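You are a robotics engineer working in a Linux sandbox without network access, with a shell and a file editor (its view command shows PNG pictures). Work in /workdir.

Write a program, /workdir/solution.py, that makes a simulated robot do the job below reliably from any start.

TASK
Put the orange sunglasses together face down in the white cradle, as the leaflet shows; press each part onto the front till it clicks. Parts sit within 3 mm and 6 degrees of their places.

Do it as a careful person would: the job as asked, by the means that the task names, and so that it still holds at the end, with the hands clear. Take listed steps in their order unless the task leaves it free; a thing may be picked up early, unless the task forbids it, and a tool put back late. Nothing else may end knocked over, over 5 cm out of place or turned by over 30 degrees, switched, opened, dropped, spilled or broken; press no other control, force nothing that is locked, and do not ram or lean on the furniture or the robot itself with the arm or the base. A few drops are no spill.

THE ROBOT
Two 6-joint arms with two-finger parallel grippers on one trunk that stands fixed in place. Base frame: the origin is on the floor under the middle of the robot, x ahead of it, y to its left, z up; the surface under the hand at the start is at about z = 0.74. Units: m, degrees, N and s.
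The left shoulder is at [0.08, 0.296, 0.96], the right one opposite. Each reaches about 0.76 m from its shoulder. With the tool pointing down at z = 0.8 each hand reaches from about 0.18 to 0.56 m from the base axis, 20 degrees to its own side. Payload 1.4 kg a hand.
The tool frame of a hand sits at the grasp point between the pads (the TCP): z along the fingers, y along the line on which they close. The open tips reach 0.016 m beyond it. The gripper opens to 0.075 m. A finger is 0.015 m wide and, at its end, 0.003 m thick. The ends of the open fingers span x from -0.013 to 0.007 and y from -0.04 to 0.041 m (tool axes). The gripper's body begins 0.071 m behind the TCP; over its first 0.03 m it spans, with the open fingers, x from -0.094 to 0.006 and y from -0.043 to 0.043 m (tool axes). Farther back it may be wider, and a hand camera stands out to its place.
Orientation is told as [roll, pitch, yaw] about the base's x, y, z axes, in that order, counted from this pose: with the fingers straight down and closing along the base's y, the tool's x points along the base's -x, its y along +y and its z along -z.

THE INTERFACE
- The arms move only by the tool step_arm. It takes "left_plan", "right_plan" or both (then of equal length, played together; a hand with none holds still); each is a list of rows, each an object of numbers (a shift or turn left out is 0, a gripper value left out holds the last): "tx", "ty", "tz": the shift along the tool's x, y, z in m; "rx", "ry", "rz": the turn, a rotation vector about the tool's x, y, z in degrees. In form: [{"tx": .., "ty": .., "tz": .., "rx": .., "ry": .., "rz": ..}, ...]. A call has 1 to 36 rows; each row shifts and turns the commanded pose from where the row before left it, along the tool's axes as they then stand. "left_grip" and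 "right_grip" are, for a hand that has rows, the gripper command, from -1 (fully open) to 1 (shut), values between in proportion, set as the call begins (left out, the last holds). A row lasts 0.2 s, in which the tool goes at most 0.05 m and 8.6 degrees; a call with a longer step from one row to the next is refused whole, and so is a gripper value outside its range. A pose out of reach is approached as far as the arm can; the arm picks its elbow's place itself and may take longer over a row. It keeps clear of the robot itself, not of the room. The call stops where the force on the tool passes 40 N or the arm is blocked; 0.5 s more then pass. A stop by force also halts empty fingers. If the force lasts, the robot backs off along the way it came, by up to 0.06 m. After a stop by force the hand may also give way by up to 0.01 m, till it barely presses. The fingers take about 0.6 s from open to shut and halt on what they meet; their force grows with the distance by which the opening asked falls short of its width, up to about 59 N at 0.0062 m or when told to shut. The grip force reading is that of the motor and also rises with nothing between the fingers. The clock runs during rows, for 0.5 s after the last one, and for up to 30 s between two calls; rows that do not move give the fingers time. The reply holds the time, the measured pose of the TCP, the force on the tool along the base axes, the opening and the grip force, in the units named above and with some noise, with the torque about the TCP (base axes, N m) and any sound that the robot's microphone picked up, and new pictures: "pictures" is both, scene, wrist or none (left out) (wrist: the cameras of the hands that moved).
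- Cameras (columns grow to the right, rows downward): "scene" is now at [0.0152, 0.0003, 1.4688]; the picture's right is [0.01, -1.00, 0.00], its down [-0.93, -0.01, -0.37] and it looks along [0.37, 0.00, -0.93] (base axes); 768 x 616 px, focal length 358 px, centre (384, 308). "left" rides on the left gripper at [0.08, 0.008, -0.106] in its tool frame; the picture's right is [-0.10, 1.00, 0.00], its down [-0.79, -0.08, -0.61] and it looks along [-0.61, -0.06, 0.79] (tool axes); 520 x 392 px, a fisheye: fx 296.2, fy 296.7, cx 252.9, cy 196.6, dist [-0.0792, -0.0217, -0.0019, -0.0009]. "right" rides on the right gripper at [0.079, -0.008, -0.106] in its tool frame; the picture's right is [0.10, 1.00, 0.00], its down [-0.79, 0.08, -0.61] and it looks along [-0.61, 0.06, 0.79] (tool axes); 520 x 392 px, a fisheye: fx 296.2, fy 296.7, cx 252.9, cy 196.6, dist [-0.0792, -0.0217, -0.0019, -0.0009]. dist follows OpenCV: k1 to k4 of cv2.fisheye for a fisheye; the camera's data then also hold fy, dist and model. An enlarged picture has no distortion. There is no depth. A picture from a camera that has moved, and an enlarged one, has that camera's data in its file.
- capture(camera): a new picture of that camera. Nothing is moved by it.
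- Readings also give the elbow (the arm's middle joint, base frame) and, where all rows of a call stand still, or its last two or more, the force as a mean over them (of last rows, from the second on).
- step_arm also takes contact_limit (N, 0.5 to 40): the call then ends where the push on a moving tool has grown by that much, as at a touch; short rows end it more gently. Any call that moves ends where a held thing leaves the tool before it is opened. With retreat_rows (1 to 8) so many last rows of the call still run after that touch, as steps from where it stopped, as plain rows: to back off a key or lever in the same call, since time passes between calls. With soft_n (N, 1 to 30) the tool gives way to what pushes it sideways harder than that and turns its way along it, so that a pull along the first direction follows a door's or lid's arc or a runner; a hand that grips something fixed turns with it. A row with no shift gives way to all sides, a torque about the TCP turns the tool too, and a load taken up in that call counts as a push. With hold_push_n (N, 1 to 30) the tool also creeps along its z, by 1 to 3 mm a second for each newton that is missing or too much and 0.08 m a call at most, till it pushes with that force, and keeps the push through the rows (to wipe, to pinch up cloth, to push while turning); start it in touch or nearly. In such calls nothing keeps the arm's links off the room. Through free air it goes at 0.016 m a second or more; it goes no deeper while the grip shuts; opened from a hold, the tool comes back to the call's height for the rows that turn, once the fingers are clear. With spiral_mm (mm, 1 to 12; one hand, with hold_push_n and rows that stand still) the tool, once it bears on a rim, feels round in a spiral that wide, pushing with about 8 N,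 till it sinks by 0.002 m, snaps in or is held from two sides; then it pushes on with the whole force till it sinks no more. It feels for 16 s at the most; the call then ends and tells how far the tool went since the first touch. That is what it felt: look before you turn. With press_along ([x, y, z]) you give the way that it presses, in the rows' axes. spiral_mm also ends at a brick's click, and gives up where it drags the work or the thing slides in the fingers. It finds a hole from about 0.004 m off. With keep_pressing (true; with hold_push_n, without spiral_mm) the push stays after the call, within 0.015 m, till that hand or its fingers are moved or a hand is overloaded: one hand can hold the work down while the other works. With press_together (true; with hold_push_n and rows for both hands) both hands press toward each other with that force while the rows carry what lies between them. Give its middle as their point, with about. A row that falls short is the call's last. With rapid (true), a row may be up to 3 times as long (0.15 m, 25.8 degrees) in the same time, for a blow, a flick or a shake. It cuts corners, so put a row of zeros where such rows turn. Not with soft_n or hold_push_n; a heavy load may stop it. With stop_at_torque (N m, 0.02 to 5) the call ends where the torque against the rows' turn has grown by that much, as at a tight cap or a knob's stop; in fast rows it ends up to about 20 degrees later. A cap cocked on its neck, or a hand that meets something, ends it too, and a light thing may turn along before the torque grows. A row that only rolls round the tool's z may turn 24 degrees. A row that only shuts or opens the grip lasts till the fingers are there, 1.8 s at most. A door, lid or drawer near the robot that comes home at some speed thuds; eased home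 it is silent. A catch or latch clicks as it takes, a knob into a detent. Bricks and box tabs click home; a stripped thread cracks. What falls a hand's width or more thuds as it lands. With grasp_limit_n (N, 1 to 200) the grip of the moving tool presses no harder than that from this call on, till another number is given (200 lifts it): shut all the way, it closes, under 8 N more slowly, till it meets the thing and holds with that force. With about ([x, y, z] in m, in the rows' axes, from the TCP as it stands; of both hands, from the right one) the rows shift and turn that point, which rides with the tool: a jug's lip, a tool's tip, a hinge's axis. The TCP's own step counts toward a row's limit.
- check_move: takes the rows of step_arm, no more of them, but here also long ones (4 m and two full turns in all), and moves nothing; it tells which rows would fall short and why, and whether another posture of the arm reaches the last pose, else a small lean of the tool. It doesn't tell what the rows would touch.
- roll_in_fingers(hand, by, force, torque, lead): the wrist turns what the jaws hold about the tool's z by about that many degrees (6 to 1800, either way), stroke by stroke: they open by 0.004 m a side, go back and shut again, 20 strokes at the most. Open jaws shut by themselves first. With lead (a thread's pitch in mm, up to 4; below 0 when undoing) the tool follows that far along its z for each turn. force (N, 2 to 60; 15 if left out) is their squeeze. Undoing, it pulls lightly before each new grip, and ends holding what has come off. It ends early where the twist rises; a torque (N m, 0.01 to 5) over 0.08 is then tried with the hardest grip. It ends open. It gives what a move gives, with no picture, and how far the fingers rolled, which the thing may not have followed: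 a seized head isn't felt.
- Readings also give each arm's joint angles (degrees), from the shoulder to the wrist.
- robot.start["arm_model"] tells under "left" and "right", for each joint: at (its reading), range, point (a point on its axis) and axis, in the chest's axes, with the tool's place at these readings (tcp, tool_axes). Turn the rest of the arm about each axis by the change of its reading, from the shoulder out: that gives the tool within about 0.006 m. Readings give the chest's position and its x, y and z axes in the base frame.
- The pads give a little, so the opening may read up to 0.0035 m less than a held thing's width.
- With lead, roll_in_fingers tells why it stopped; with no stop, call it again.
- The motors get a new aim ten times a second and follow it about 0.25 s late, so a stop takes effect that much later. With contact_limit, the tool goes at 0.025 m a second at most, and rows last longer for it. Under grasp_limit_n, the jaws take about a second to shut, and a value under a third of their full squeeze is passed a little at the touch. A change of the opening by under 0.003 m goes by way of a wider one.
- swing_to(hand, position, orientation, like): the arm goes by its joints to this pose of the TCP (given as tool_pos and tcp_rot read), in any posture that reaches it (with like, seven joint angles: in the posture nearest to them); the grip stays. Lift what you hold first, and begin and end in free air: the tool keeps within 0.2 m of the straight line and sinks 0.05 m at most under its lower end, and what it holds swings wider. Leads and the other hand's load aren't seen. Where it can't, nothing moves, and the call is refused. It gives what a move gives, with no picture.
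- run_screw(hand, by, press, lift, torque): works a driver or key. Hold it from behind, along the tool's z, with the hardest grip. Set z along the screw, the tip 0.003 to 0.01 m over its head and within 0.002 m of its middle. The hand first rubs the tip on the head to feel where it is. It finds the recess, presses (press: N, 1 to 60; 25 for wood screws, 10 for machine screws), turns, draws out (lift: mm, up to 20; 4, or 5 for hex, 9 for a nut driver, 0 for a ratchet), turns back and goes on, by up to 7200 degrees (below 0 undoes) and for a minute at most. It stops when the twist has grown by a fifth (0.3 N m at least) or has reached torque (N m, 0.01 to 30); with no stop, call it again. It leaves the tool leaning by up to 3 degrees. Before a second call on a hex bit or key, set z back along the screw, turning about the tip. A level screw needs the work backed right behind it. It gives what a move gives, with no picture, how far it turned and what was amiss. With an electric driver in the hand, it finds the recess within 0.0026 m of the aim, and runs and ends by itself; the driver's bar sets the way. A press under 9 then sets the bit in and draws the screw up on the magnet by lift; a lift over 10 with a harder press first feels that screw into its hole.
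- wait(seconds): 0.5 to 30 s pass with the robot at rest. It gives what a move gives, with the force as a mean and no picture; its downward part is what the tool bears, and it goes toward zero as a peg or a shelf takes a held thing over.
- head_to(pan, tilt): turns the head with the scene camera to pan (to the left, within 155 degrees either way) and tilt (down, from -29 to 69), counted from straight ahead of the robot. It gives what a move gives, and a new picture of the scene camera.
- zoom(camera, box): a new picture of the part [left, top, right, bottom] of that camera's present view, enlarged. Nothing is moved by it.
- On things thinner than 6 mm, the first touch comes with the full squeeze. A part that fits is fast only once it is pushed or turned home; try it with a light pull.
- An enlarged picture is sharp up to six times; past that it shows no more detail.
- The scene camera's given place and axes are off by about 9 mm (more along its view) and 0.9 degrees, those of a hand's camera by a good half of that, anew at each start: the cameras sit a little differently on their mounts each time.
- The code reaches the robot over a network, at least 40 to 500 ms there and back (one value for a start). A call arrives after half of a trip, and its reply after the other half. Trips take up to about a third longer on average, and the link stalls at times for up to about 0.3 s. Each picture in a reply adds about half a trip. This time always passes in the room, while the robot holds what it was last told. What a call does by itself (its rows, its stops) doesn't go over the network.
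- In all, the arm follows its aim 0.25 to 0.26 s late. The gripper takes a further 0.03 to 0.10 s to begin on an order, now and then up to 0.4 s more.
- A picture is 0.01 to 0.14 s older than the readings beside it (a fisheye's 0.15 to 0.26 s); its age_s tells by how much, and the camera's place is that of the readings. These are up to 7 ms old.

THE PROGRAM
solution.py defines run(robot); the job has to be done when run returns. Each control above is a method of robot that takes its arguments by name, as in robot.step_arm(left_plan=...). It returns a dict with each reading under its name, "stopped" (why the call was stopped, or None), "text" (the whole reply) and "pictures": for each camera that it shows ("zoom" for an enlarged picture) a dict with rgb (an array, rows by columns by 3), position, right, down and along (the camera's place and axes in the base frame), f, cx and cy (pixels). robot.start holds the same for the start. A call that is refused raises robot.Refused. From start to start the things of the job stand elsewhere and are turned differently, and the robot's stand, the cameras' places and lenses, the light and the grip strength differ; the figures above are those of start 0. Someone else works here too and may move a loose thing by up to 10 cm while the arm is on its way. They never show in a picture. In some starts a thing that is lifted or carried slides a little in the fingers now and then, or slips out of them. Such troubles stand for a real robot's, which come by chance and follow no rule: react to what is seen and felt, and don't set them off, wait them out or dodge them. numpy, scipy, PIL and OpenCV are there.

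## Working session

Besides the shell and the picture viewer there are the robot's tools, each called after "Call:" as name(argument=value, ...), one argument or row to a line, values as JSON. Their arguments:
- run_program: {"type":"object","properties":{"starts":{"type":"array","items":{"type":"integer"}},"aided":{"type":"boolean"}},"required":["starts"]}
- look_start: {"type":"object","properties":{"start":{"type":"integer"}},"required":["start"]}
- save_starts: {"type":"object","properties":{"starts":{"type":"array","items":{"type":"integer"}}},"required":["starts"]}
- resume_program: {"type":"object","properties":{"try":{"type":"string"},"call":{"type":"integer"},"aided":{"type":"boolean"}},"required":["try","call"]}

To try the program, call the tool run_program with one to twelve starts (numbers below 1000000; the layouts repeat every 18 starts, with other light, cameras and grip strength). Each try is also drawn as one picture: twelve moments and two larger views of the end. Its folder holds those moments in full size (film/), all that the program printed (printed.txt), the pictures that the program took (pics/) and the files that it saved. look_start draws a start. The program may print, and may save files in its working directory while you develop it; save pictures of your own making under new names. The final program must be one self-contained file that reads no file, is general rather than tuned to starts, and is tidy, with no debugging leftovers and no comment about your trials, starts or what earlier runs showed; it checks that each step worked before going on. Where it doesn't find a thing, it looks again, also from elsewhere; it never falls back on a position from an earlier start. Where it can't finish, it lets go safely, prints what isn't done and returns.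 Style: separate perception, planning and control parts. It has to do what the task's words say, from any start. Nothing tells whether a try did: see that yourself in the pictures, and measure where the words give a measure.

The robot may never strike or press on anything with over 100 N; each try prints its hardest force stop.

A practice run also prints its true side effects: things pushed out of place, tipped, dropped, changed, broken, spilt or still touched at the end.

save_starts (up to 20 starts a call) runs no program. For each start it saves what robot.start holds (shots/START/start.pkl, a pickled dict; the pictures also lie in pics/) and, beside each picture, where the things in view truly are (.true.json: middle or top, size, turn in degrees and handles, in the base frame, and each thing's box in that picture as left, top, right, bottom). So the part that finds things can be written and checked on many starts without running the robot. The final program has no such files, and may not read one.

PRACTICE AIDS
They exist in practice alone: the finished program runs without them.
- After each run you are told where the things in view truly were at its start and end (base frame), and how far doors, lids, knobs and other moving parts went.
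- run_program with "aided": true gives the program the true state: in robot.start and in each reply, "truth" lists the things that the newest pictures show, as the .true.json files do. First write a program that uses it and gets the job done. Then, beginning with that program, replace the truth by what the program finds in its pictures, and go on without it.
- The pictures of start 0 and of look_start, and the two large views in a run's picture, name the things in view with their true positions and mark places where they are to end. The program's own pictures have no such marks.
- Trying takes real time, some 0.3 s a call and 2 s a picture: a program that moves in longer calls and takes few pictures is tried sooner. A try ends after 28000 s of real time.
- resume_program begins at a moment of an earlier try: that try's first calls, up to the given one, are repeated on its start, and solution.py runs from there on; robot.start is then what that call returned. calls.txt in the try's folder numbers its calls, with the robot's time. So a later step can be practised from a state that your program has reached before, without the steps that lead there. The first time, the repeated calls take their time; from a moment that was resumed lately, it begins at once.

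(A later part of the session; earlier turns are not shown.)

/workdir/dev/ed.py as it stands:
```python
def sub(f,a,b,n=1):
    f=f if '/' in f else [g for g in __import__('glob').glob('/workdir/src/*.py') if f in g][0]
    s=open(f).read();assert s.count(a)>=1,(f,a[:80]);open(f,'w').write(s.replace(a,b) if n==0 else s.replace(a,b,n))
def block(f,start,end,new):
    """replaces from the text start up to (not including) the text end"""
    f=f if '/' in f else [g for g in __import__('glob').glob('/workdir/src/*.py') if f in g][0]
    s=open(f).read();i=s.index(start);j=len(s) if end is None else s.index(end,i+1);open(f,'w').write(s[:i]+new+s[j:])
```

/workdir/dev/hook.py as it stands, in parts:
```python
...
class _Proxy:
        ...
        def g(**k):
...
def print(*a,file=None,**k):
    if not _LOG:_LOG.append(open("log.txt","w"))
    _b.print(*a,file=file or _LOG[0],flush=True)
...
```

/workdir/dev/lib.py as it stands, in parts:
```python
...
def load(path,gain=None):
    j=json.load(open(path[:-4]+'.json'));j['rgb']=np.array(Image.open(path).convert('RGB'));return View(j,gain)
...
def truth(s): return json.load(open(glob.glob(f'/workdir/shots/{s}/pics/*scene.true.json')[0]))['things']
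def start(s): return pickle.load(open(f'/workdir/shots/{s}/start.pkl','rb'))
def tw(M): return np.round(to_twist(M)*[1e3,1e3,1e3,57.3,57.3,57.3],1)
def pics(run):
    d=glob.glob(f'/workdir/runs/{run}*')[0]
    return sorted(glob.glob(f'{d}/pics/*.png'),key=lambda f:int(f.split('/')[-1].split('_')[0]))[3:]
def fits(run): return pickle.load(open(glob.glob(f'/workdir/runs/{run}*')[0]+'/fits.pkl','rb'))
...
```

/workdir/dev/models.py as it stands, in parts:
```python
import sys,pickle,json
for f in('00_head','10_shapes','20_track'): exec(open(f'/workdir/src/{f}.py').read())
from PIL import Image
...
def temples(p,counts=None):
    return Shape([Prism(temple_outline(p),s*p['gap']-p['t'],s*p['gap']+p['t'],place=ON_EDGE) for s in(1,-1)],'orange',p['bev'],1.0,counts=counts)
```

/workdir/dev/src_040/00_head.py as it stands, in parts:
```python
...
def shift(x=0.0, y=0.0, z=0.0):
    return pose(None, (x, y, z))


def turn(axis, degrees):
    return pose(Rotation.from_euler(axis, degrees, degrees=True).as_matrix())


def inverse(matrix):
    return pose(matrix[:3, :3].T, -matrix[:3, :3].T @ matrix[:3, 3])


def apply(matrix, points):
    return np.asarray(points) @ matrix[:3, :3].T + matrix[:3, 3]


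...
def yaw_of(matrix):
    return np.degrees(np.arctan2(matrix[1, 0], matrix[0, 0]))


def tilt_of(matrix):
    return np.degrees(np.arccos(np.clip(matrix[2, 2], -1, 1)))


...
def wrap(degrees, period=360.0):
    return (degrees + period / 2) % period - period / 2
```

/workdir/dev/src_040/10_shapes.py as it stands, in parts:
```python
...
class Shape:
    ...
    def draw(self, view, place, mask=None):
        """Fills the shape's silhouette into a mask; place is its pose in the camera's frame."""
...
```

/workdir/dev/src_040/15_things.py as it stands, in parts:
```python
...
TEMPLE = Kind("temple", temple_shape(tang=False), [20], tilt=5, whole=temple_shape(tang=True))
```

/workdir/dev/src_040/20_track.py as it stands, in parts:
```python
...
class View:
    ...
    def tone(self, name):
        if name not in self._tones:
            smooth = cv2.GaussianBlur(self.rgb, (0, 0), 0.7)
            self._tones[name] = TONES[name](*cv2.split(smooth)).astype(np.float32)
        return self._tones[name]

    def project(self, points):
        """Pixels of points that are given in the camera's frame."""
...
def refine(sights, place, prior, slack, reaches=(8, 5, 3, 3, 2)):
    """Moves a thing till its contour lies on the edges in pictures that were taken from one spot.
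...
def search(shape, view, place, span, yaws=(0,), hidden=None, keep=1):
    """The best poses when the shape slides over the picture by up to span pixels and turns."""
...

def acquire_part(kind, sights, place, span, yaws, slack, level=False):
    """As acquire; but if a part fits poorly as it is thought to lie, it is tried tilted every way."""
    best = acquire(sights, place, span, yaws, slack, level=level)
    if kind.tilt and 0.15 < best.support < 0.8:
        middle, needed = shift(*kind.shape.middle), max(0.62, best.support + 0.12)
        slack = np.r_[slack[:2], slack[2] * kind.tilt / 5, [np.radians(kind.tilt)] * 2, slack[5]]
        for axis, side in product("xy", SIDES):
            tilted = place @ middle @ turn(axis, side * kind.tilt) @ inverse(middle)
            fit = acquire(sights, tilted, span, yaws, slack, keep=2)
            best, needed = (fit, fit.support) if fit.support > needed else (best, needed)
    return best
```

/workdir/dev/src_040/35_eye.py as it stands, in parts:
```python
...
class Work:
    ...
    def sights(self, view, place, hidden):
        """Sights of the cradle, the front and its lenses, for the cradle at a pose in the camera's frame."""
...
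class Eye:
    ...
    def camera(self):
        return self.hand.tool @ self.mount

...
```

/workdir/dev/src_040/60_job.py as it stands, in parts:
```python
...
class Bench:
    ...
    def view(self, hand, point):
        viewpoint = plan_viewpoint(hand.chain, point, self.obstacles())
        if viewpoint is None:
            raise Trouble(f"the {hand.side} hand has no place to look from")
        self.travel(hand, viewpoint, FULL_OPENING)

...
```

```bash
cd /workdir; cat > dev/t28.py <<'E'
import re,glob,os,numpy as np
def nums(s): return [float(x) for x in re.findall(r'-?\d+\.?\d*',s)]
R=[]
for d in sorted(glob.glob('/workdir/runs/0[34]*_start*')):
    run=os.path.basename(d)
    if not os.path.exists(d+'/log.txt'): continue
    L=open(d+'/log.txt').read().split('\n');cur=None
    for i,l in enumerate(L):
        if '== ' in l: cur=(l.split('== ')[1].split()[0],l.split('temple')[1].split()[0],int(l.split('lean')[1].split()[0])) if 'temple' in l else None
        if cur and ' down ' in l and ' look ' in L[i+1] and ' look ' in L[i-1]:
            a=nums(L[i-1].split('look')[1].split(']')[0]);b=nums(L[i+1].split('look')[1].split(']')[0])
            R.append((cur,run,a,b))
for side in('left','right'):
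    for r in sorted((r for r in R if r[0][0]==side),key=lambda r:(r[3][2]>6,r[0][2])):
        print(r[0],r[1],'hover',r[2][:3],'then',r[3],'STOP'*(r[3][2]>6))
    E=np.array([r[3] for r in R if r[0][0]==side and r[3][2]<6]);print(side,'median',np.median(E,0),'sd',E.std(0).round(2))
E
python3 dev/t28.py
```

```text
('left', 'left', 10) 030_start34 hover [-0.3, -0.1, 12.0] then [0.2, -0.1, 2.1, -0.0, 0.1, -0.0] 
('left', 'left', 10) 035_start70 hover [-0.3, 0.1, 11.2] then [0.5, 0.3, 2.6, -0.2, -0.1, -0.1] 
('left', 'right', 10) 036_start73 hover [0.7, 0.1, 11.3] then [0.1, 0.4, 3.4, -0.1, 0.1, 0.0] 
('left', 'left', 20) 035_start60 hover [-0.4, -0.4, 11.2] then [0.7, -0.2, 2.2, -0.3, -0.1, -0.1] 
('left', 'left', 25) 030_start32 hover [0.1, 0.7, 11.9] then [1.0, 0.6, 2.1, -0.3, -0.0, -0.2] 
('left', 'left', 25) 036_start86 hover [0.1, -0.2, 11.5] then [1.0, 0.3, 2.7, 0.1, 0.0, -0.0] 
('left', 'left', 30) 031_start35 hover [0.3, 0.4, 11.6] then [0.5, -0.2, 3.3, 0.1, 0.1, -0.1] 
('left', 'right', 30) 035_start62 hover [-0.2, -0.1, 11.8] then [1.0, 0.5, 2.4, -0.2, -0.4, 0.1] 
('left', 'right', 30) 035_start63 hover [-0.1, -0.5, 12.8] then [0.1, 0.3, 2.4, 0.1, 0.1, -0.3] 
('left', 'right', 30) 040_start84 hover [-0.2, -0.2, 11.6] then [0.2, 0.0, 2.6, -0.2, 0.1, -0.3] 
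('left', 'right', 35) 030_start31 hover [-0.0, 0.9, 13.8] then [0.0, 0.4, 3.6, 0.4, -0.2, -0.2] 
('left', 'right', 35) 035_start56 hover [0.1, 0.2, 13.0] then [0.5, 0.2, 1.9, -0.3, -0.2, 0.2] 
('left', 'left', 35) 036_start83 hover [0.4, 0.2, 12.3] then [0.3, -0.2, 2.4, -0.2, 0.2, -0.4] 
('left', 'right', 35) 040_start1057 hover [-0.3, -0.1, 11.7] then [0.9, 2.5, 4.0, 0.1, -0.3, -0.1] 
('left', 'left', 35) 040_start83 hover [0.4, 0.4, 12.6] then [0.8, 0.7, 2.8, 0.1, -0.2, -0.3] 
('left', 'right', 40) 035_start59 hover [0.5, -0.5, 10.9] then [0.6, 0.9, 1.5, -0.1, -0.4, -0.5] 
('left', 'right', 40) 036_start82 hover [-0.2, 0.1, 12.2] then [0.0, 0.6, 5.6, 0.1, 0.2, -0.0] 
('left', 'right', 40) 040_start1005 hover [-1.3, -0.0, 10.6] then [0.3, 0.5, 3.3, 0.0, 0.2, 0.0] 
('left', 'right', 40) 040_start87 hover [-0.4, -0.1, 10.6] then [0.3, 0.4, 3.0, -0.0, -0.5, -0.4] 
('left', 'left', 45) 036_start76 hover [-0.3, -0.3, 10.6] then [0.2, 0.5, 3.8, -0.1, -0.1, -0.1] 
('left', 'right', 50) 031_start36 hover [0.3, 0.3, 11.7] then [1.0, 0.6, 0.2, -0.2, -0.5, -0.5] 
('left', 'right', 55) 031_start39 hover [-0.6, 0.4, 11.8] then [1.1, 1.4, 3.0, -0.1, -0.2, -1.0] 
('left', 'right', 55) 031_start43 hover [-0.1, -0.1, 10.9] then [0.3, 1.2, 4.4, -0.1, 0.2, 0.5] 
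('left', 'left', 10) 035_start70 hover [-0.4, 0.2, 10.9] then [-1.0, -1.1, 7.1, 0.2, -0.0, -0.2] STOP
('left', 'right', 40) 040_start87 hover [-0.7, -0.8, 11.2] then [-0.5, -0.5, 7.3, 0.8, 0.0, 0.6] STOP
('left', 'right', 55) 031_start39 hover [-0.9, -0.6, 12.1] then [-1.1, -0.7, 7.1, 1.1, -0.1, 0.0] STOP
('left', 'right', 55) 031_start43 hover [0.7, -0.7, 10.6] then [0.4, 0.0, 7.6, 0.6, 0.5, 0.8] STOP
left median [ 0.5  0.4  2.7 -0.1 -0.1 -0.1] sd [0.36 0.58 1.05 0.17 0.22 0.29]
('right', 'right', 10) 031_start35 hover [-0.5, -0.0, 11.6] then [-1.2, -0.4, 3.4, -0.3, -0.4, 0.2] 
('right', 'right', 10) 035_start62 hover [-0.5, 0.3, 11.4] then [-0.6, 0.6, 2.5, -0.1, -0.0, 0.4] 
('right', 'right', 10) 035_start63 hover [-0.3, 0.2, 11.5] then [-0.4, -0.0, 2.9, -0.3, -0.2, 0.5] 
('right', 'right', 10) 036_start73 hover [-0.3, 0.5, 12.5] then [-0.6, -0.1, 2.6, -0.3, -0.0, 0.3] 
('right', 'right', 10) 040_start1005 hover [0.2, 0.5, 11.2] then [-0.7, -0.9, 2.3, -0.5, -0.1, 0.2] 
('right', 'right', 10) 040_start84 hover [0.5, -0.2, 13.6] then [-1.6, 0.2, 2.4, -0.1, -0.2, 0.3] 
('right', 'right', 10) 040_start87 hover [-0.8, -0.0, 14.1] then [-0.6, -0.4, 0.7, -0.2, -0.3, 0.5] 
('right', 'right', 15) 030_start31 hover [0.2, 0.3, 11.7] then [-0.6, 0.1, 3.4, -0.1, 0.1, 0.2] 
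('right', 'right', 15) 035_start56 hover [0.0, -0.2, 12.7] then [-0.7, 0.1, 0.7, -0.4, -0.1, -0.1] 
('right', 'right', 15) 035_start59 hover [-0.1, -0.2, 11.8] then [-1.0, -0.0, 3.5, -0.2, -0.0, 0.0] 
('right', 'right', 15) 040_start1057 hover [0.0, 0.2, 12.6] then [-1.0, 1.3, 2.1, 0.0, 0.4, 0.6] 
('right', 'right', 20) 030_start34 hover [-0.1, 0.0, 11.5] then [-1.4, 0.5, 5.0, 0.3, 0.3, -0.0] 
('right', 'right', 20) 031_start36 hover [0.0, -0.9, 12.9] then [-0.6, 0.4, 3.8, -0.1, 0.3, 0.1] 
('right', 'right', 20) 035_start70 hover [0.4, 0.2, 10.6] then [-0.6, 0.2, 5.7, 0.1, -0.0, -0.2] 
('right', 'right', 20) 036_start76 hover [0.2, 0.6, 11.1] then [-0.7, 0.2, 3.0, 0.2, 0.0, -0.1] 
('right', 'right', 20) 036_start82 hover [-0.6, -0.3, 10.9] then [-0.9, 0.8, 4.0, 0.1, 0.2, 0.7] 
('right', 'right', 20) 040_start83 hover [-0.9, 0.5, 12.0] then [-0.3, 0.4, 3.0, -0.1, 0.0, -0.1] 
('right', 'right', 25) 031_start39 hover [-0.0, 0.0, 11.3] then [-1.0, 0.3, 3.3, -0.6, 0.3, 0.2] 
('right', 'right', 30) 030_start32 hover [0.2, -0.2, 10.9] then [0.1, 0.6, 3.6, -0.1, 0.0, 0.5] 
('right', 'right', 30) 031_start43 hover [-0.8, 0.9, 11.3] then [-1.4, 0.5, 2.6, -0.5, -0.1, 0.6] 
('right', 'right', 30) 036_start86 hover [0.5, 0.1, 10.1] then [-0.4, -0.1, 3.6, -0.2, 0.1, 0.5] 
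('right', 'right', 35) 035_start60 hover [0.5, 0.2, 11.5] then [-0.5, 0.4, 1.9, -0.1, -0.3, -0.1] 
('right', 'right', 10) 036_start73 hover [-0.3, -0.2, 12.1] then [-0.0, -1.5, 7.2, -0.2, -0.2, 0.1] STOP
('right', 'right', 10) 040_start84 hover [-0.3, 0.1, 12.4] then [0.4, -0.8, 7.3, -0.1, -0.2, 0.4] STOP
('right', 'right', 10) 040_start84 hover [0.4, -0.1, 12.3] then [0.4, -0.6, 7.2, -0.1, 0.4, 0.2] STOP
('right', 'right', 10) 040_start84 hover [0.1, 0.5, 12.1] then [1.4, -0.0, 7.2, -0.1, 0.2, 0.4] STOP
('right', 'right', 10) 040_start84 hover [-0.1, -0.6, 11.0] then [0.5, -2.7, 7.3, -0.0, 0.2, -0.0] STOP
('right', 'right', 10) 040_start84 hover [0.5, -0.3, 12.3] then [1.0, -0.6, 7.2, -0.4, -0.1, 0.5] STOP
('right', 'right', 10) 040_start84 hover [0.2, -0.0, 11.1] then [1.8, -1.0, 7.4, 0.2, 0.2, 0.4] STOP
('right', 'right', 20) 031_start36 hover [-0.3, 0.4, 12.1] then [0.8, -0.9, 7.4, 0.1, -0.2, 0.3] STOP
('right', 'right', 20) 036_start76 hover [0.2, -0.3, 11.6] then [1.1, -1.2, 7.3, -0.2, -0.0, 0.1] STOP
('right', 'right', 20) 036_start83 hover [-0.7, -0.1, 12.3] then [-0.7, -0.2, 6.8, 0.1, 0.3, -0.0] STOP
('right', 'right', 20) 036_start83 hover [0.3, -1.9, 12.1] then [1.3, -3.1, 7.4, -0.1, 0.1, 0.3] STOP
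('right', 'right', 20) 036_start83 hover [0.5, 0.1, 10.6] then [1.2, -0.1, 7.3, 0.0, 0.0, -0.1] STOP
('right', 'right', 20) 036_start83 hover [1.2, -1.8, 9.2] then [0.9, -2.8, 7.7, -0.2, -0.3, -0.1] STOP
('right', 'right', 20) 036_start83 hover [-1.6, 0.7, 13.7] then [-1.4, 0.1, 6.6, 0.2, 0.1, 0.3] STOP
('right', 'right', 20) 036_start83 hover [0.1, 0.3, 12.7] then [2.4, -1.1, 6.9, 0.4, 0.1, 0.4] STOP
('right', 'right', 20) 036_start83 hover [0.3, 0.4, 10.6] then [-0.6, 0.1, 6.3, 0.0, 0.5, 0.3] STOP
('right', 'right', 20) 040_start83 hover [0.7, -0.5, 11.8] then [0.6, -0.3, 7.1, 0.1, 0.1, 0.7] STOP
('right', 'right', 20) 040_start83 hover [0.4, -0.0, 10.7] then [1.2, -1.0, 7.4, -0.0, -0.1, 0.4] STOP
right median [-0.65  0.2   3.   -0.1   0.    0.2 ] sd [0.39 0.45 1.13 0.22 0.21 0.27]
```

```bash
cd /workdir; cat > dev/t29.py <<'E'
# dataset of temple pictures: scene confirms and first hand locates
exec(open('/workdir/dev/lib.py').read())
import re
Y={}
for s in range(1000,1060):
    try:
        for t in truth(s):
            if t['name']=='temple holder': Y[s%18]=t['yaw']
    except Exception: pass
D=[]
for d in sorted(glob.glob('/workdir/runs/0[34]*_start*')):
    run=os.path.basename(d);n=int(run.split('start')[1])
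    if not os.path.exists(d+'/fits.pkl') or run=='036_start83': continue
    F=fits(run);P=pics(run);seen=set()
    L=open(d+'/log.txt').read()
    for i,f in enumerate(F):
        tag=f['tags'][0]
        if f['tones']!=['orange'] or tag in seen or tag=='000': continue
        seen.add(tag)
        if f['hidden'][0] is None and abs(f['slack'][0]-0.03)<1e-9:
            v=load(P[int(tag[1:])],f['gain'][0]);w=v.camera@f['prior']
            if abs(w[2,3]-0.76)<1e-3 and (v.camera@f['place'])[1,3]<0.1 and f['support']>0.5:
                D.append(dict(kind='scene',run=run,i=i,path=P[int(tag[1:])],gain=f['gain'][0],prior=f['prior'],yaw=Y[n%18],old=f['place'],hidden=None))
        elif f['hidden'][0] is not None and abs(f['slack'][5]-0.02)<1e-9 and f['slack'][0]==0.02:
            m=re.search(r'%s\] locate ([\d.]+) \d+ \(([-\d.]+),([-\d.]+),([\d.]+) yaw ([-\d.]+) tilt ([\d.]+)\)\n.*seen \[(.*)\]'%tag,L)
            prev=L[:m.start()].split('\n')[-2] if m else ''
            if m and float(m[4])<767 and ('==' in prev or 'rehearse' in prev):
                v=load(P[int(tag[1:])],f['gain'][0])
                last=[g for g in F if g['tags'][0]==tag][-1]
                cands=[g for g in F if g['tags'][0]==tag and abs(g['support']-float(m[1]))<0.006]
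                yaw0=float(m[5])-yaw_of(inverse(f['prior'])@cands[-1]['place'])
                D.append(dict(kind='hand',run=run,i=i,path=P[int(tag[1:])],gain=f['gain'][0],prior=f['prior'],yaw0=yaw0,yaw=Y[n%18],old=cands[-1]['place'],hidden=f['hidden'][0],tilt0=f['slack'][3]>0.011))
pickle.dump(D,open('/workdir/dev/temples.pkl','wb'));print(len(D),sum(d['kind']=='hand' for d in D))
E
python3 dev/t29.py
```

```text
194 44
```

```bash
cd /workdir; cat > dev/t30.py <<'E'
exec(open('/workdir/dev/lib.py').read())
import time
def lay_over(shape, view, place, span, yaws, hidden=None):
    """The pose, in the same plane, at which a thin thing's silhouette best covers its colour."""
    worth = np.clip(view.tone(shape.tone) / TH, 0, 2) - 1
    worth = cv2.resize(worth if hidden is None else worth * (hidden == 0), None, fx=0.5, fy=0.5, interpolation=cv2.INTER_AREA)
    reach = int(span * view.focal / np.linalg.norm(apply(place, shape.middle)) / 2)
    worth = np.pad(worth, reach)
    best = -np.inf, place
    for yaw in yaws:
        turned = place @ turn("z", yaw)
        mask = cv2.resize(np.float32(shape.draw(view, turned)), None, fx=0.5, fy=0.5, interpolation=cv2.INTER_AREA)
        left, top, width, height = cv2.boundingRect(np.uint8(mask > 0))
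        if width:
            score = cv2.matchTemplate(worth[top:top + height + 2 * reach, left:left + width + 2 * reach],
                                      mask[top:top + height, left:left + width], cv2.TM_CCORR)
            _, most, _, at = cv2.minMaxLoc(score)
            middle = apply(turned, shape.middle)
            ray = view.ray(view.project(middle) + 2 * (np.array(at) - reach))
            if most > best[0]:
                best = most, shift(*ray * (middle @ place[:3, 2]) / (ray @ place[:3, 2]) - middle) @ turned
    return best[1]
TH=float(sys.argv[1]) if len(sys.argv)>1 else 0.2
D=pickle.load(open('/workdir/dev/temples.pkl','rb'));sh=TEMPLE.shape
E=[]
for d in D:
    v=load(d['path'],d['gain']);t0=time.time()
    if d['kind']=='scene':
        p=lay_over(sh,v,d['prior'],0.03,np.arange(0,360,7.5))
        p=lay_over(sh,v,p,0.005,np.arange(-9,10,3))
        f=refine([(sh,v,None)],p,p,(0.03,0.03,0.02,0.015,0.015,0.3),(8,5,3,3,2))
        y=lambda q:wrap(yaw_of(v.camera@q)-d['yaw'])
        E.append(('s',y(d['old']),y(p),y(f.place),f.support,tilt_of(v.camera@f.place),d['run'],d['i'],time.time()-t0))
    elif not d['tilt0']:
        h=np.unpackbits(d['hidden'])[:v.size[0]*v.size[1]].reshape(v.size[::-1])
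        p=lay_over(sh,v,d['prior'],0.025,np.arange(-20,21,5),h)
        p=lay_over(sh,v,p,0.006,np.arange(-6,7,2),h)
        f=refine([(sh,v,h)],p,p,(0.02,0.02,0.004,0.01,0.01,0.05),(24,16,8,5,3,3,2))
        y=lambda q:wrap(d['yaw0']+yaw_of(inverse(d['prior'])@q)-d['yaw'])
        E.append(('h',y(d['old']),y(p),y(f.place),f.support,tilt_of(inverse(d['prior'])@f.place),d['run'],d['i'],time.time()-t0,tw(inverse(d['old'])@f.place)[:3]))
for k in 'sh':
    A=np.array([e[1:6]+e[8:9] for e in E if e[0]==k])
    print(k,len(A),'abs yaw err pct 50/90/max old',np.percentile(np.abs(A[:,0]),[50,90,100]).round(1),'area',np.percentile(np.abs(A[:,1]),[50,90,100]).round(1),'new',np.percentile(np.abs(A[:,2]),[50,90,100]).round(1),'support',np.percentile(A[:,3],[0,10,50]).round(2),'t',A[:,5].mean().round(2))
for e in E:
    if abs(e[3])>6 or e[4]<0.78 or e[0]=='h': print(e[0],np.round(e[1:6],2),e[6],e[7],*e[9:])
E
python3 dev/t30.py
```

```text
s 150 abs yaw err pct 50/90/max old [ 0.8  6.4 15.3] area [ 3.2  9.1 16.7] new [ 0.8  4.  11.3] support [0.75 0.83 0.89] t 0.28
h 42 abs yaw err pct 50/90/max old [0.5 4.7 8.6] area [1.3 3.6 5.8] new [0.7 1.9 3. ] support [0.75 0.83 0.99] t 0.1
s [-9.49 -7.76 -9.42  0.81  0.56] 030_start31 1
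s [-9.44 -7.76 -9.5   0.8   0.71] 030_start31 183
h [-8.6  -4.42 -2.36  0.92  0.38] 030_start31 185 [ 0.2 -0.7  0.3]
h [ 0.5  -2.76  0.15  1.    0.64] 030_start32 191 [-0.   0.1 -0.1]
h [-0.5  -0.91  0.41  0.96  0.04] 030_start32 230 [ 0.1 -0.1 -0. ]
h [-1.2  -0.9  -1.32  0.84  0.26] 030_start34 205 [-0.  0.  0.]
h [ 0.1  -0.58  0.34  0.86  0.34] 030_start34 242 [ 0.  -0.1  0.1]
s [6.84 3.65 6.39 0.78 0.24] 031_start35 1
s [-0.03  0.65  6.97  0.75  0.63] 031_start35 188
h [-1.   -4.04 -1.55  0.99  0.27] 031_start35 195 [-0.   0.2 -0.1]
h [ 0.2  -1.36  0.67  0.75  0.62] 031_start35 242 [  1.  -10.4   0.6]
h [-1.6  -0.84 -0.95  0.99  0.18] 031_start36 249 [ 0.  0. -0.]
h [ 0.5  -0.29  0.76  0.91  0.92] 031_start36 288 [ 0.  -0.   0.1]
h [0.1  1.24 0.52 0.99 0.71] 031_start39 197 [ 0. -0.  0.]
h [0.1  1.29 0.44 1.   0.06] 031_start39 281 [ 0.  -0.1  0.1]
h [-0.7   0.82  0.21  1.    0.25] 031_start43 216 [ 0.  -0.1  0. ]
h [ 0.   -0.06  0.28  1.    0.15] 031_start43 306 [ 0. -0.  0.]
s [-8.71 -1.55 -9.01  0.79  0.69] 035_start56 2
h [-7.9  -5.82 -3.01  0.95  0.66] 035_start56 249 [ 0.3 -0.4  0.2]
h [-0.2  -1.33  0.05  1.    0.26] 035_start56 310 [ 0.  -0.1  0.2]
h [0.1  1.64 0.44 1.   0.04] 035_start59 218 [ 0. -0.  0.]
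h [1.   0.11 1.33 0.87 0.46] 035_start59 267 [ 0.  -0.1  0.2]
h [-1.6  -2.15 -1.02  0.82  0.25] 035_start60 278 [ 0.  0. -0.]
h [0.5  2.92 0.71 1.   0.46] 035_start60 338 [ 0. -0.  0.]
h [-1.7  -3.04 -1.64  1.    0.29] 035_start62 230 [ 0.  0. -0.]
h [-1.8   2.17 -0.96  0.94  0.94] 035_start62 279 [ 0.   0.1 -0.4]
h [ 0.1  -2.02 -0.01  0.96  1.26] 035_start63 214 [-0. -0.  0.]
h [ 0.4  -0.65  1.    0.82  0.63] 035_start63 263 [-0.   0.2 -0.2]
h [-1.9  -3.39 -2.34  0.77  0.81] 035_start70 240 [ 0.   0.1 -0.1]
h [ 0.1  -0.57  0.28  0.91  0.52] 035_start70 308 [ 0.  -0.1  0.1]
h [ 0.3  -0.2   0.62  0.92  0.46] 036_start73 266 [ 0. -0.  0.]
h [0.3  0.42 0.64 0.95 0.35] 036_start73 325 [ 0.  -0.   0.1]
h [-0.6  -1.09  0.12  0.96  0.95] 036_start76 216 [ 0.   0.  -0.1]
h [0.2  1.42 0.49 1.   0.3 ] 036_start76 269 [ 0.  -0.1  0.1]
h [-0.6   0.04 -0.39  1.    0.08] 036_start82 249 [ 0. -0. -0.]
h [-0.3  -0.21 -0.03  1.    0.26] 036_start82 310 [ 0.  0. -0.]
s [-10.62  -9.89 -10.5    0.81   0.75] 036_start85 2
s [-7.56 -5.06 -7.54  0.86  0.47] 036_start85 5
s [-11.34  -8.86 -11.31   0.79   0.82] 036_start85 7
s [-9.72 -8.95 -9.79  0.81  0.7 ] 036_start85 13
h [ 0.4  -2.26  0.2   1.    0.54] 036_start86 198 [-0.   0.1 -0.1]
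s [-7.   -2.72 -7.43  0.87  0.96] 036_start86 242
h [-5.   -3.98 -1.36  0.99  0.48] 036_start86 243 [ 0.1 -0.3  0.1]
h [0.9  2.39 1.27 1.   0.06] 040_start1005 233 [ 0.  -0.1  0.1]
h [1.1  1.87 1.92 0.88 0.27] 040_start1005 308 [ 0.  -0.1  0.2]
s [-10.71  -8.95  -9.89   0.8    1.07] 040_start1057 1
s [-10.62  -9.17 -10.2    0.81   1.1 ] 040_start1057 248
h [-7.9  -3.6  -1.9   0.79  0.09] 040_start1057 253 [-0.5 -2.1  2.2]
s [7.83 2.75 7.56 0.81 0.5 ] 040_start83 2
s [7.94 2.89 8.27 0.91 0.69] 040_start83 229
h [ 6.5  -1.04  0.53  0.98  0.54] 040_start83 234 [-0.2 -2.   2.2]
h [ 0.3  -0.68  0.24  1.    0.71] 040_start83 291 [-0.   0.  -0.1]
h [-0.2  -1.12  0.04  1.    0.24] 040_start84 249 [ 0.  0. -0.]
h [0.5  1.17 1.16 0.86 0.35] 040_start84 302 [ 0.   0.3 -0.5]
h [0.5  2.12 0.77 1.   0.12] 040_start87 209 [ 0. -0.  0.]
h [0.9  1.87 1.3  0.99 0.27] 040_start87 305 [ 0.1 -0.   0.1]
```

```bash
cd /workdir; python3 - <<'E'
exec(open('/workdir/dev/ed.py').read())
sub('20_track','''def acquire_part(kind''','''def lay_over(shape, view, hidden, place, span, yaws):
    """The pose, in the same plane, at which a shape's silhouette covers most of its colour and least else."""
    def halved(image):
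        return cv2.resize(np.float32(image), None, fx=0.5, fy=0.5, interpolation=cv2.INTER_AREA)

    reach = int(span * view.focal / np.linalg.norm(apply(place, shape.middle)) / 2)
    worth = np.clip(view.tone(shape.tone) / 0.2, 0, 2) - 1
    worth = np.pad(halved(worth if hidden is None else worth * (hidden == 0)), reach)
    best, record = place, 0.0
    for yaw in yaws:
        turned = place @ turn("z", yaw)
        mask = halved(shape.draw(view, turned))
        left, top, width, height = cv2.boundingRect(np.uint8(mask > 0))
        if width:
            scores = cv2.matchTemplate(worth[top:top + height + 2 * reach, left:left + width + 2 * reach],
                                       mask[top:top + height, left:left + width], cv2.TM_CCORR)
            _, score, _, corner = cv2.minMaxLoc(scores)
            middle = apply(turned, shape.middle)
            ray = view.ray(view.project(middle) + 2 * (np.array(corner) - reach))
            if score > record:
                best, record = shift(*ray * (middle @ place[:3, 2]) / (ray @ place[:3, 2]) - middle) @ turned, score
    return best


def acquire_thin(sights, place, span, yaws, slack):
    """As acquire, for a standing thing whose long sides would fit anywhere along it."""
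    if span > 0.01:
        place = lay_over(*sights[0], lay_over(*sights[0], place, span, yaws), 0.006, range(-8, 9, 2))
    else:
        place = lay_over(*sights[0], place, span, yaws)
    return refine(sights, place, place, slack, (24, 16, 8, 5, 3, 3, 2))


def acquire_part(kind''')
E
sed -i "s/if m and float(m\[4\])<767 and ('==' in prev or 'rehearse' in prev):/if m and float(m[4])<767:/; s/tilt0=f\['slack'\]\[3\]>0.011/tilt0=f['slack'][3]>0.011,first=('==' in prev or 'rehearse' in prev),close=abs([float(x) for x in m[7].split()][2])<30,sup=float(m[1])/" dev/t29.py; python3 dev/t29.py
cat > dev/t30.py <<'E'
exec(open('/workdir/dev/lib.py').read())
D=pickle.load(open('/workdir/dev/temples.pkl','rb'));sh=TEMPLE.shape
E=[]
for d in D:
    if d['kind']=='scene' or d['tilt0']: continue
    v=load(d['path'],d['gain'])
    h=np.unpackbits(d['hidden'])[:v.size[0]*v.size[1]].reshape(v.size[::-1])
    span=0.025 if d['first'] else 0.004 if d['close'] else 0.006
    sl=(0.02,0.02,0.001 if d['close'] else 0.004,0.01,0.03,0.05 if d['first'] else 0.02)
    f=acquire_thin([(sh,v,h)],d['prior'],span,range(-20,21,5) if d['first'] else (0,),sl)
    g=acquire_thin([(sh,v,h)],d['prior']@turn('y',4),span,range(-20,21,5) if d['first'] else (0,),sl) if d['first'] else f
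    y=lambda q:wrap(d['yaw0']+yaw_of(inverse(d['prior'])@q)-d['yaw'])
    t=tw(inverse(d['old'])@f.place)
    E.append(t)
    if np.abs(t[:3]).max()>1 or f.support<d['sup']-0.06 or abs(y(f.place))>3 or g.support<f.support-0.1: print(span,d['run'],d['i'],'sup',d['sup'],round(f.support,2),round(g.support,2),'yaw',round(y(d['old']),1),round(y(f.place),1),t,tw(inverse(d['prior'])@f.place)[:3])
print(len(E),np.median(np.abs(E),0))
E
python3 dev/t30.py
```

```text
307 157
0.006 030_start31 191 sup 0.72 0.73 0.73 yaw -7.7 -7.7 [ 0.  -0.1  0.1  0.  -0.   0. ] [ 1.2 -0.2 -0.1]
0.004 030_start31 193 sup 0.79 0.77 0.77 yaw -7.0 -7.0 [ 0.1 -0.   0.  -0.  -0.1 -0. ] [-0.1 -0.4 -0.1]
0.025 031_start35 242 sup 0.86 0.74 0.76 yaw 0.2 0.8 [  1.1 -10.3   0.5  -4.3  -0.5   0.6] [ 7.1 -1.5 -0.8]
0.025 031_start39 197 sup 0.99 0.99 0.89 yaw 0.1 0.7 [ 0.1 -0.   0.   0.  -0.1  0.6] [ 1.5 -5.3  0.1]
0.004 031_start43 220 sup 0.96 0.86 0.86 yaw 0.1 1.0 [  0.5 -24.1  -0.4  -0.1  -0.1   0.9] [  1.7 -22.9  -0.5]
0.025 035_start56 249 sup 0.61 0.94 0.67 yaw -7.9 -2.8 [ 0.4 -0.4  0.3 -0.1 -0.6  5.1] [ 3.4  0.5 -2.2]
0.006 035_start56 255 sup 0.65 0.65 0.65 yaw -6.2 -6.0 [ 0.1  0.  -0.   0.  -0.1  0.2] [ 1.1 -0.2  0.1]
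0.004 035_start56 257 sup 0.91 0.91 0.91 yaw -5.5 -5.4 [ 0.1 -0.   0.1 -0.  -0.1  0.1] [-1.  -1.5 -0. ]
0.025 035_start59 267 sup 0.89 0.87 0.73 yaw 1.0 1.4 [ 0.  -0.1  0.2  0.  -0.1  0.4] [  3.6 -10.    0.3]
0.025 035_start62 279 sup 0.92 0.96 0.79 yaw -1.8 -1.1 [ 0.1  0.  -0.1 -0.  -0.1  0.7] [17.  -6.1  0.4]
0.025 036_start73 266 sup 0.91 0.91 0.76 yaw 0.3 0.7 [ 0.   0.  -0.  -0.  -0.1  0.4] [ 2.4 -0.5 -0.7]
0.025 036_start73 325 sup 0.95 0.95 0.8 yaw 0.3 0.7 [ 0.  -0.   0.1  0.  -0.   0.4] [ 4.1 -2.1  0. ]
0.025 036_start76 216 sup 0.96 0.96 0.68 yaw -0.6 0.4 [ 0.1  0.1 -0.1 -0.  -0.1  1. ] [ 3.4 -0.2  3.4]
0.004 036_start82 314 sup 0.94 0.98 0.98 yaw 0.7 0.8 [-0.1  0.8 -1.3  0.5  0.1  0.1] [-2.2 -1.2 -1.6]
0.025 040_start1005 233 sup 1.0 1.0 0.89 yaw 0.9 1.3 [ 0.  -0.1  0.1  0.  -0.1  0.4] [ 0.3 -7.2 -2.3]
0.025 040_start1005 308 sup 0.88 0.9 0.79 yaw 1.1 1.7 [ 0.1 -0.1  0.2  0.  -0.1  0.6] [ 1.3 -5.2  0.5]
0.025 040_start1057 253 sup 0.87 0.79 0.52 yaw -7.9 -1.9 [-0.5 -2.1  2.2 -7.4  0.9  6. ] [-0.8 -4.5  0.1]
0.025 040_start83 234 sup 0.75 0.99 0.98 yaw 6.5 0.7 [-0.1 -2.   2.2 -0.3  0.3 -5.8] [6.7 2.6 2.2]
0.006 040_start83 240 sup 0.73 0.63 0.63 yaw 3.5 3.9 [ 0.2 -1.7  2.  -0.2 -0.2  0.4] [-0.8 -2.1  2. ]
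0.025 040_start87 209 sup 1.0 1.0 0.87 yaw 0.5 0.7 [ 0.  -0.   0.   0.  -0.   0.2] [-2.7 -4.  -2.3]
0.025 040_start87 305 sup 0.97 0.99 0.78 yaw 0.9 1.4 [ 0.1  0.   0.1  0.  -0.1  0.5] [-3.4 -3.8 -0.3]
145 [0.  0.  0.  0.  0.  0.1]
```

```bash
cd /workdir; python3 - <<'E'
exec(open('/workdir/dev/ed.py').read())
block('20_track','def acquire_thin(','def acquire_part(','''def acquire_thin(sights, place, span, yaws, slack):
    """As acquire, for a standing thing whose long sides would fit anywhere along it."""
    if span < 0.01:
        return refine(sights, place, place, slack, (48, 32, 16, 8, 5, 3, 3, 2))
    place = lay_over(*sights[0], lay_over(*sights[0], place, span, yaws), 0.006, range(-8, 9, 2))
    return refine(sights, place, place, slack, (24, 16, 8, 5, 3, 3, 2))


''')
E
python3 dev/t30.py | grep -v "^0.025"
```

```text
0.006 030_start31 191 sup 0.72 0.73 0.73 yaw -7.7 -7.7 [ 0. -0.  0.  0. -0.  0.] [ 1.2 -0.2 -0.1]
0.004 030_start31 193 sup 0.79 0.77 0.77 yaw -7.0 -7.0 [ 0.1 -0.  -0.  -0.  -0.1 -0. ] [-0.1 -0.4 -0.1]
0.006 035_start56 255 sup 0.65 0.67 0.67 yaw -6.2 -6.0 [ 0.1 -0.   0.   0.  -0.1  0.2] [ 1.1 -0.3  0.1]
0.004 035_start56 257 sup 0.91 0.91 0.91 yaw -5.5 -5.5 [ 0.1  0.   0.  -0.  -0.1  0. ] [-1.  -1.4 -0.1]
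0.006 040_start83 240 sup 0.73 0.63 0.63 yaw 3.5 3.9 [ 0.2 -1.7  2.  -0.2 -0.2  0.4] [-0.8 -2.1  2. ]
145 [0. 0. 0. 0. 0. 0.]
```

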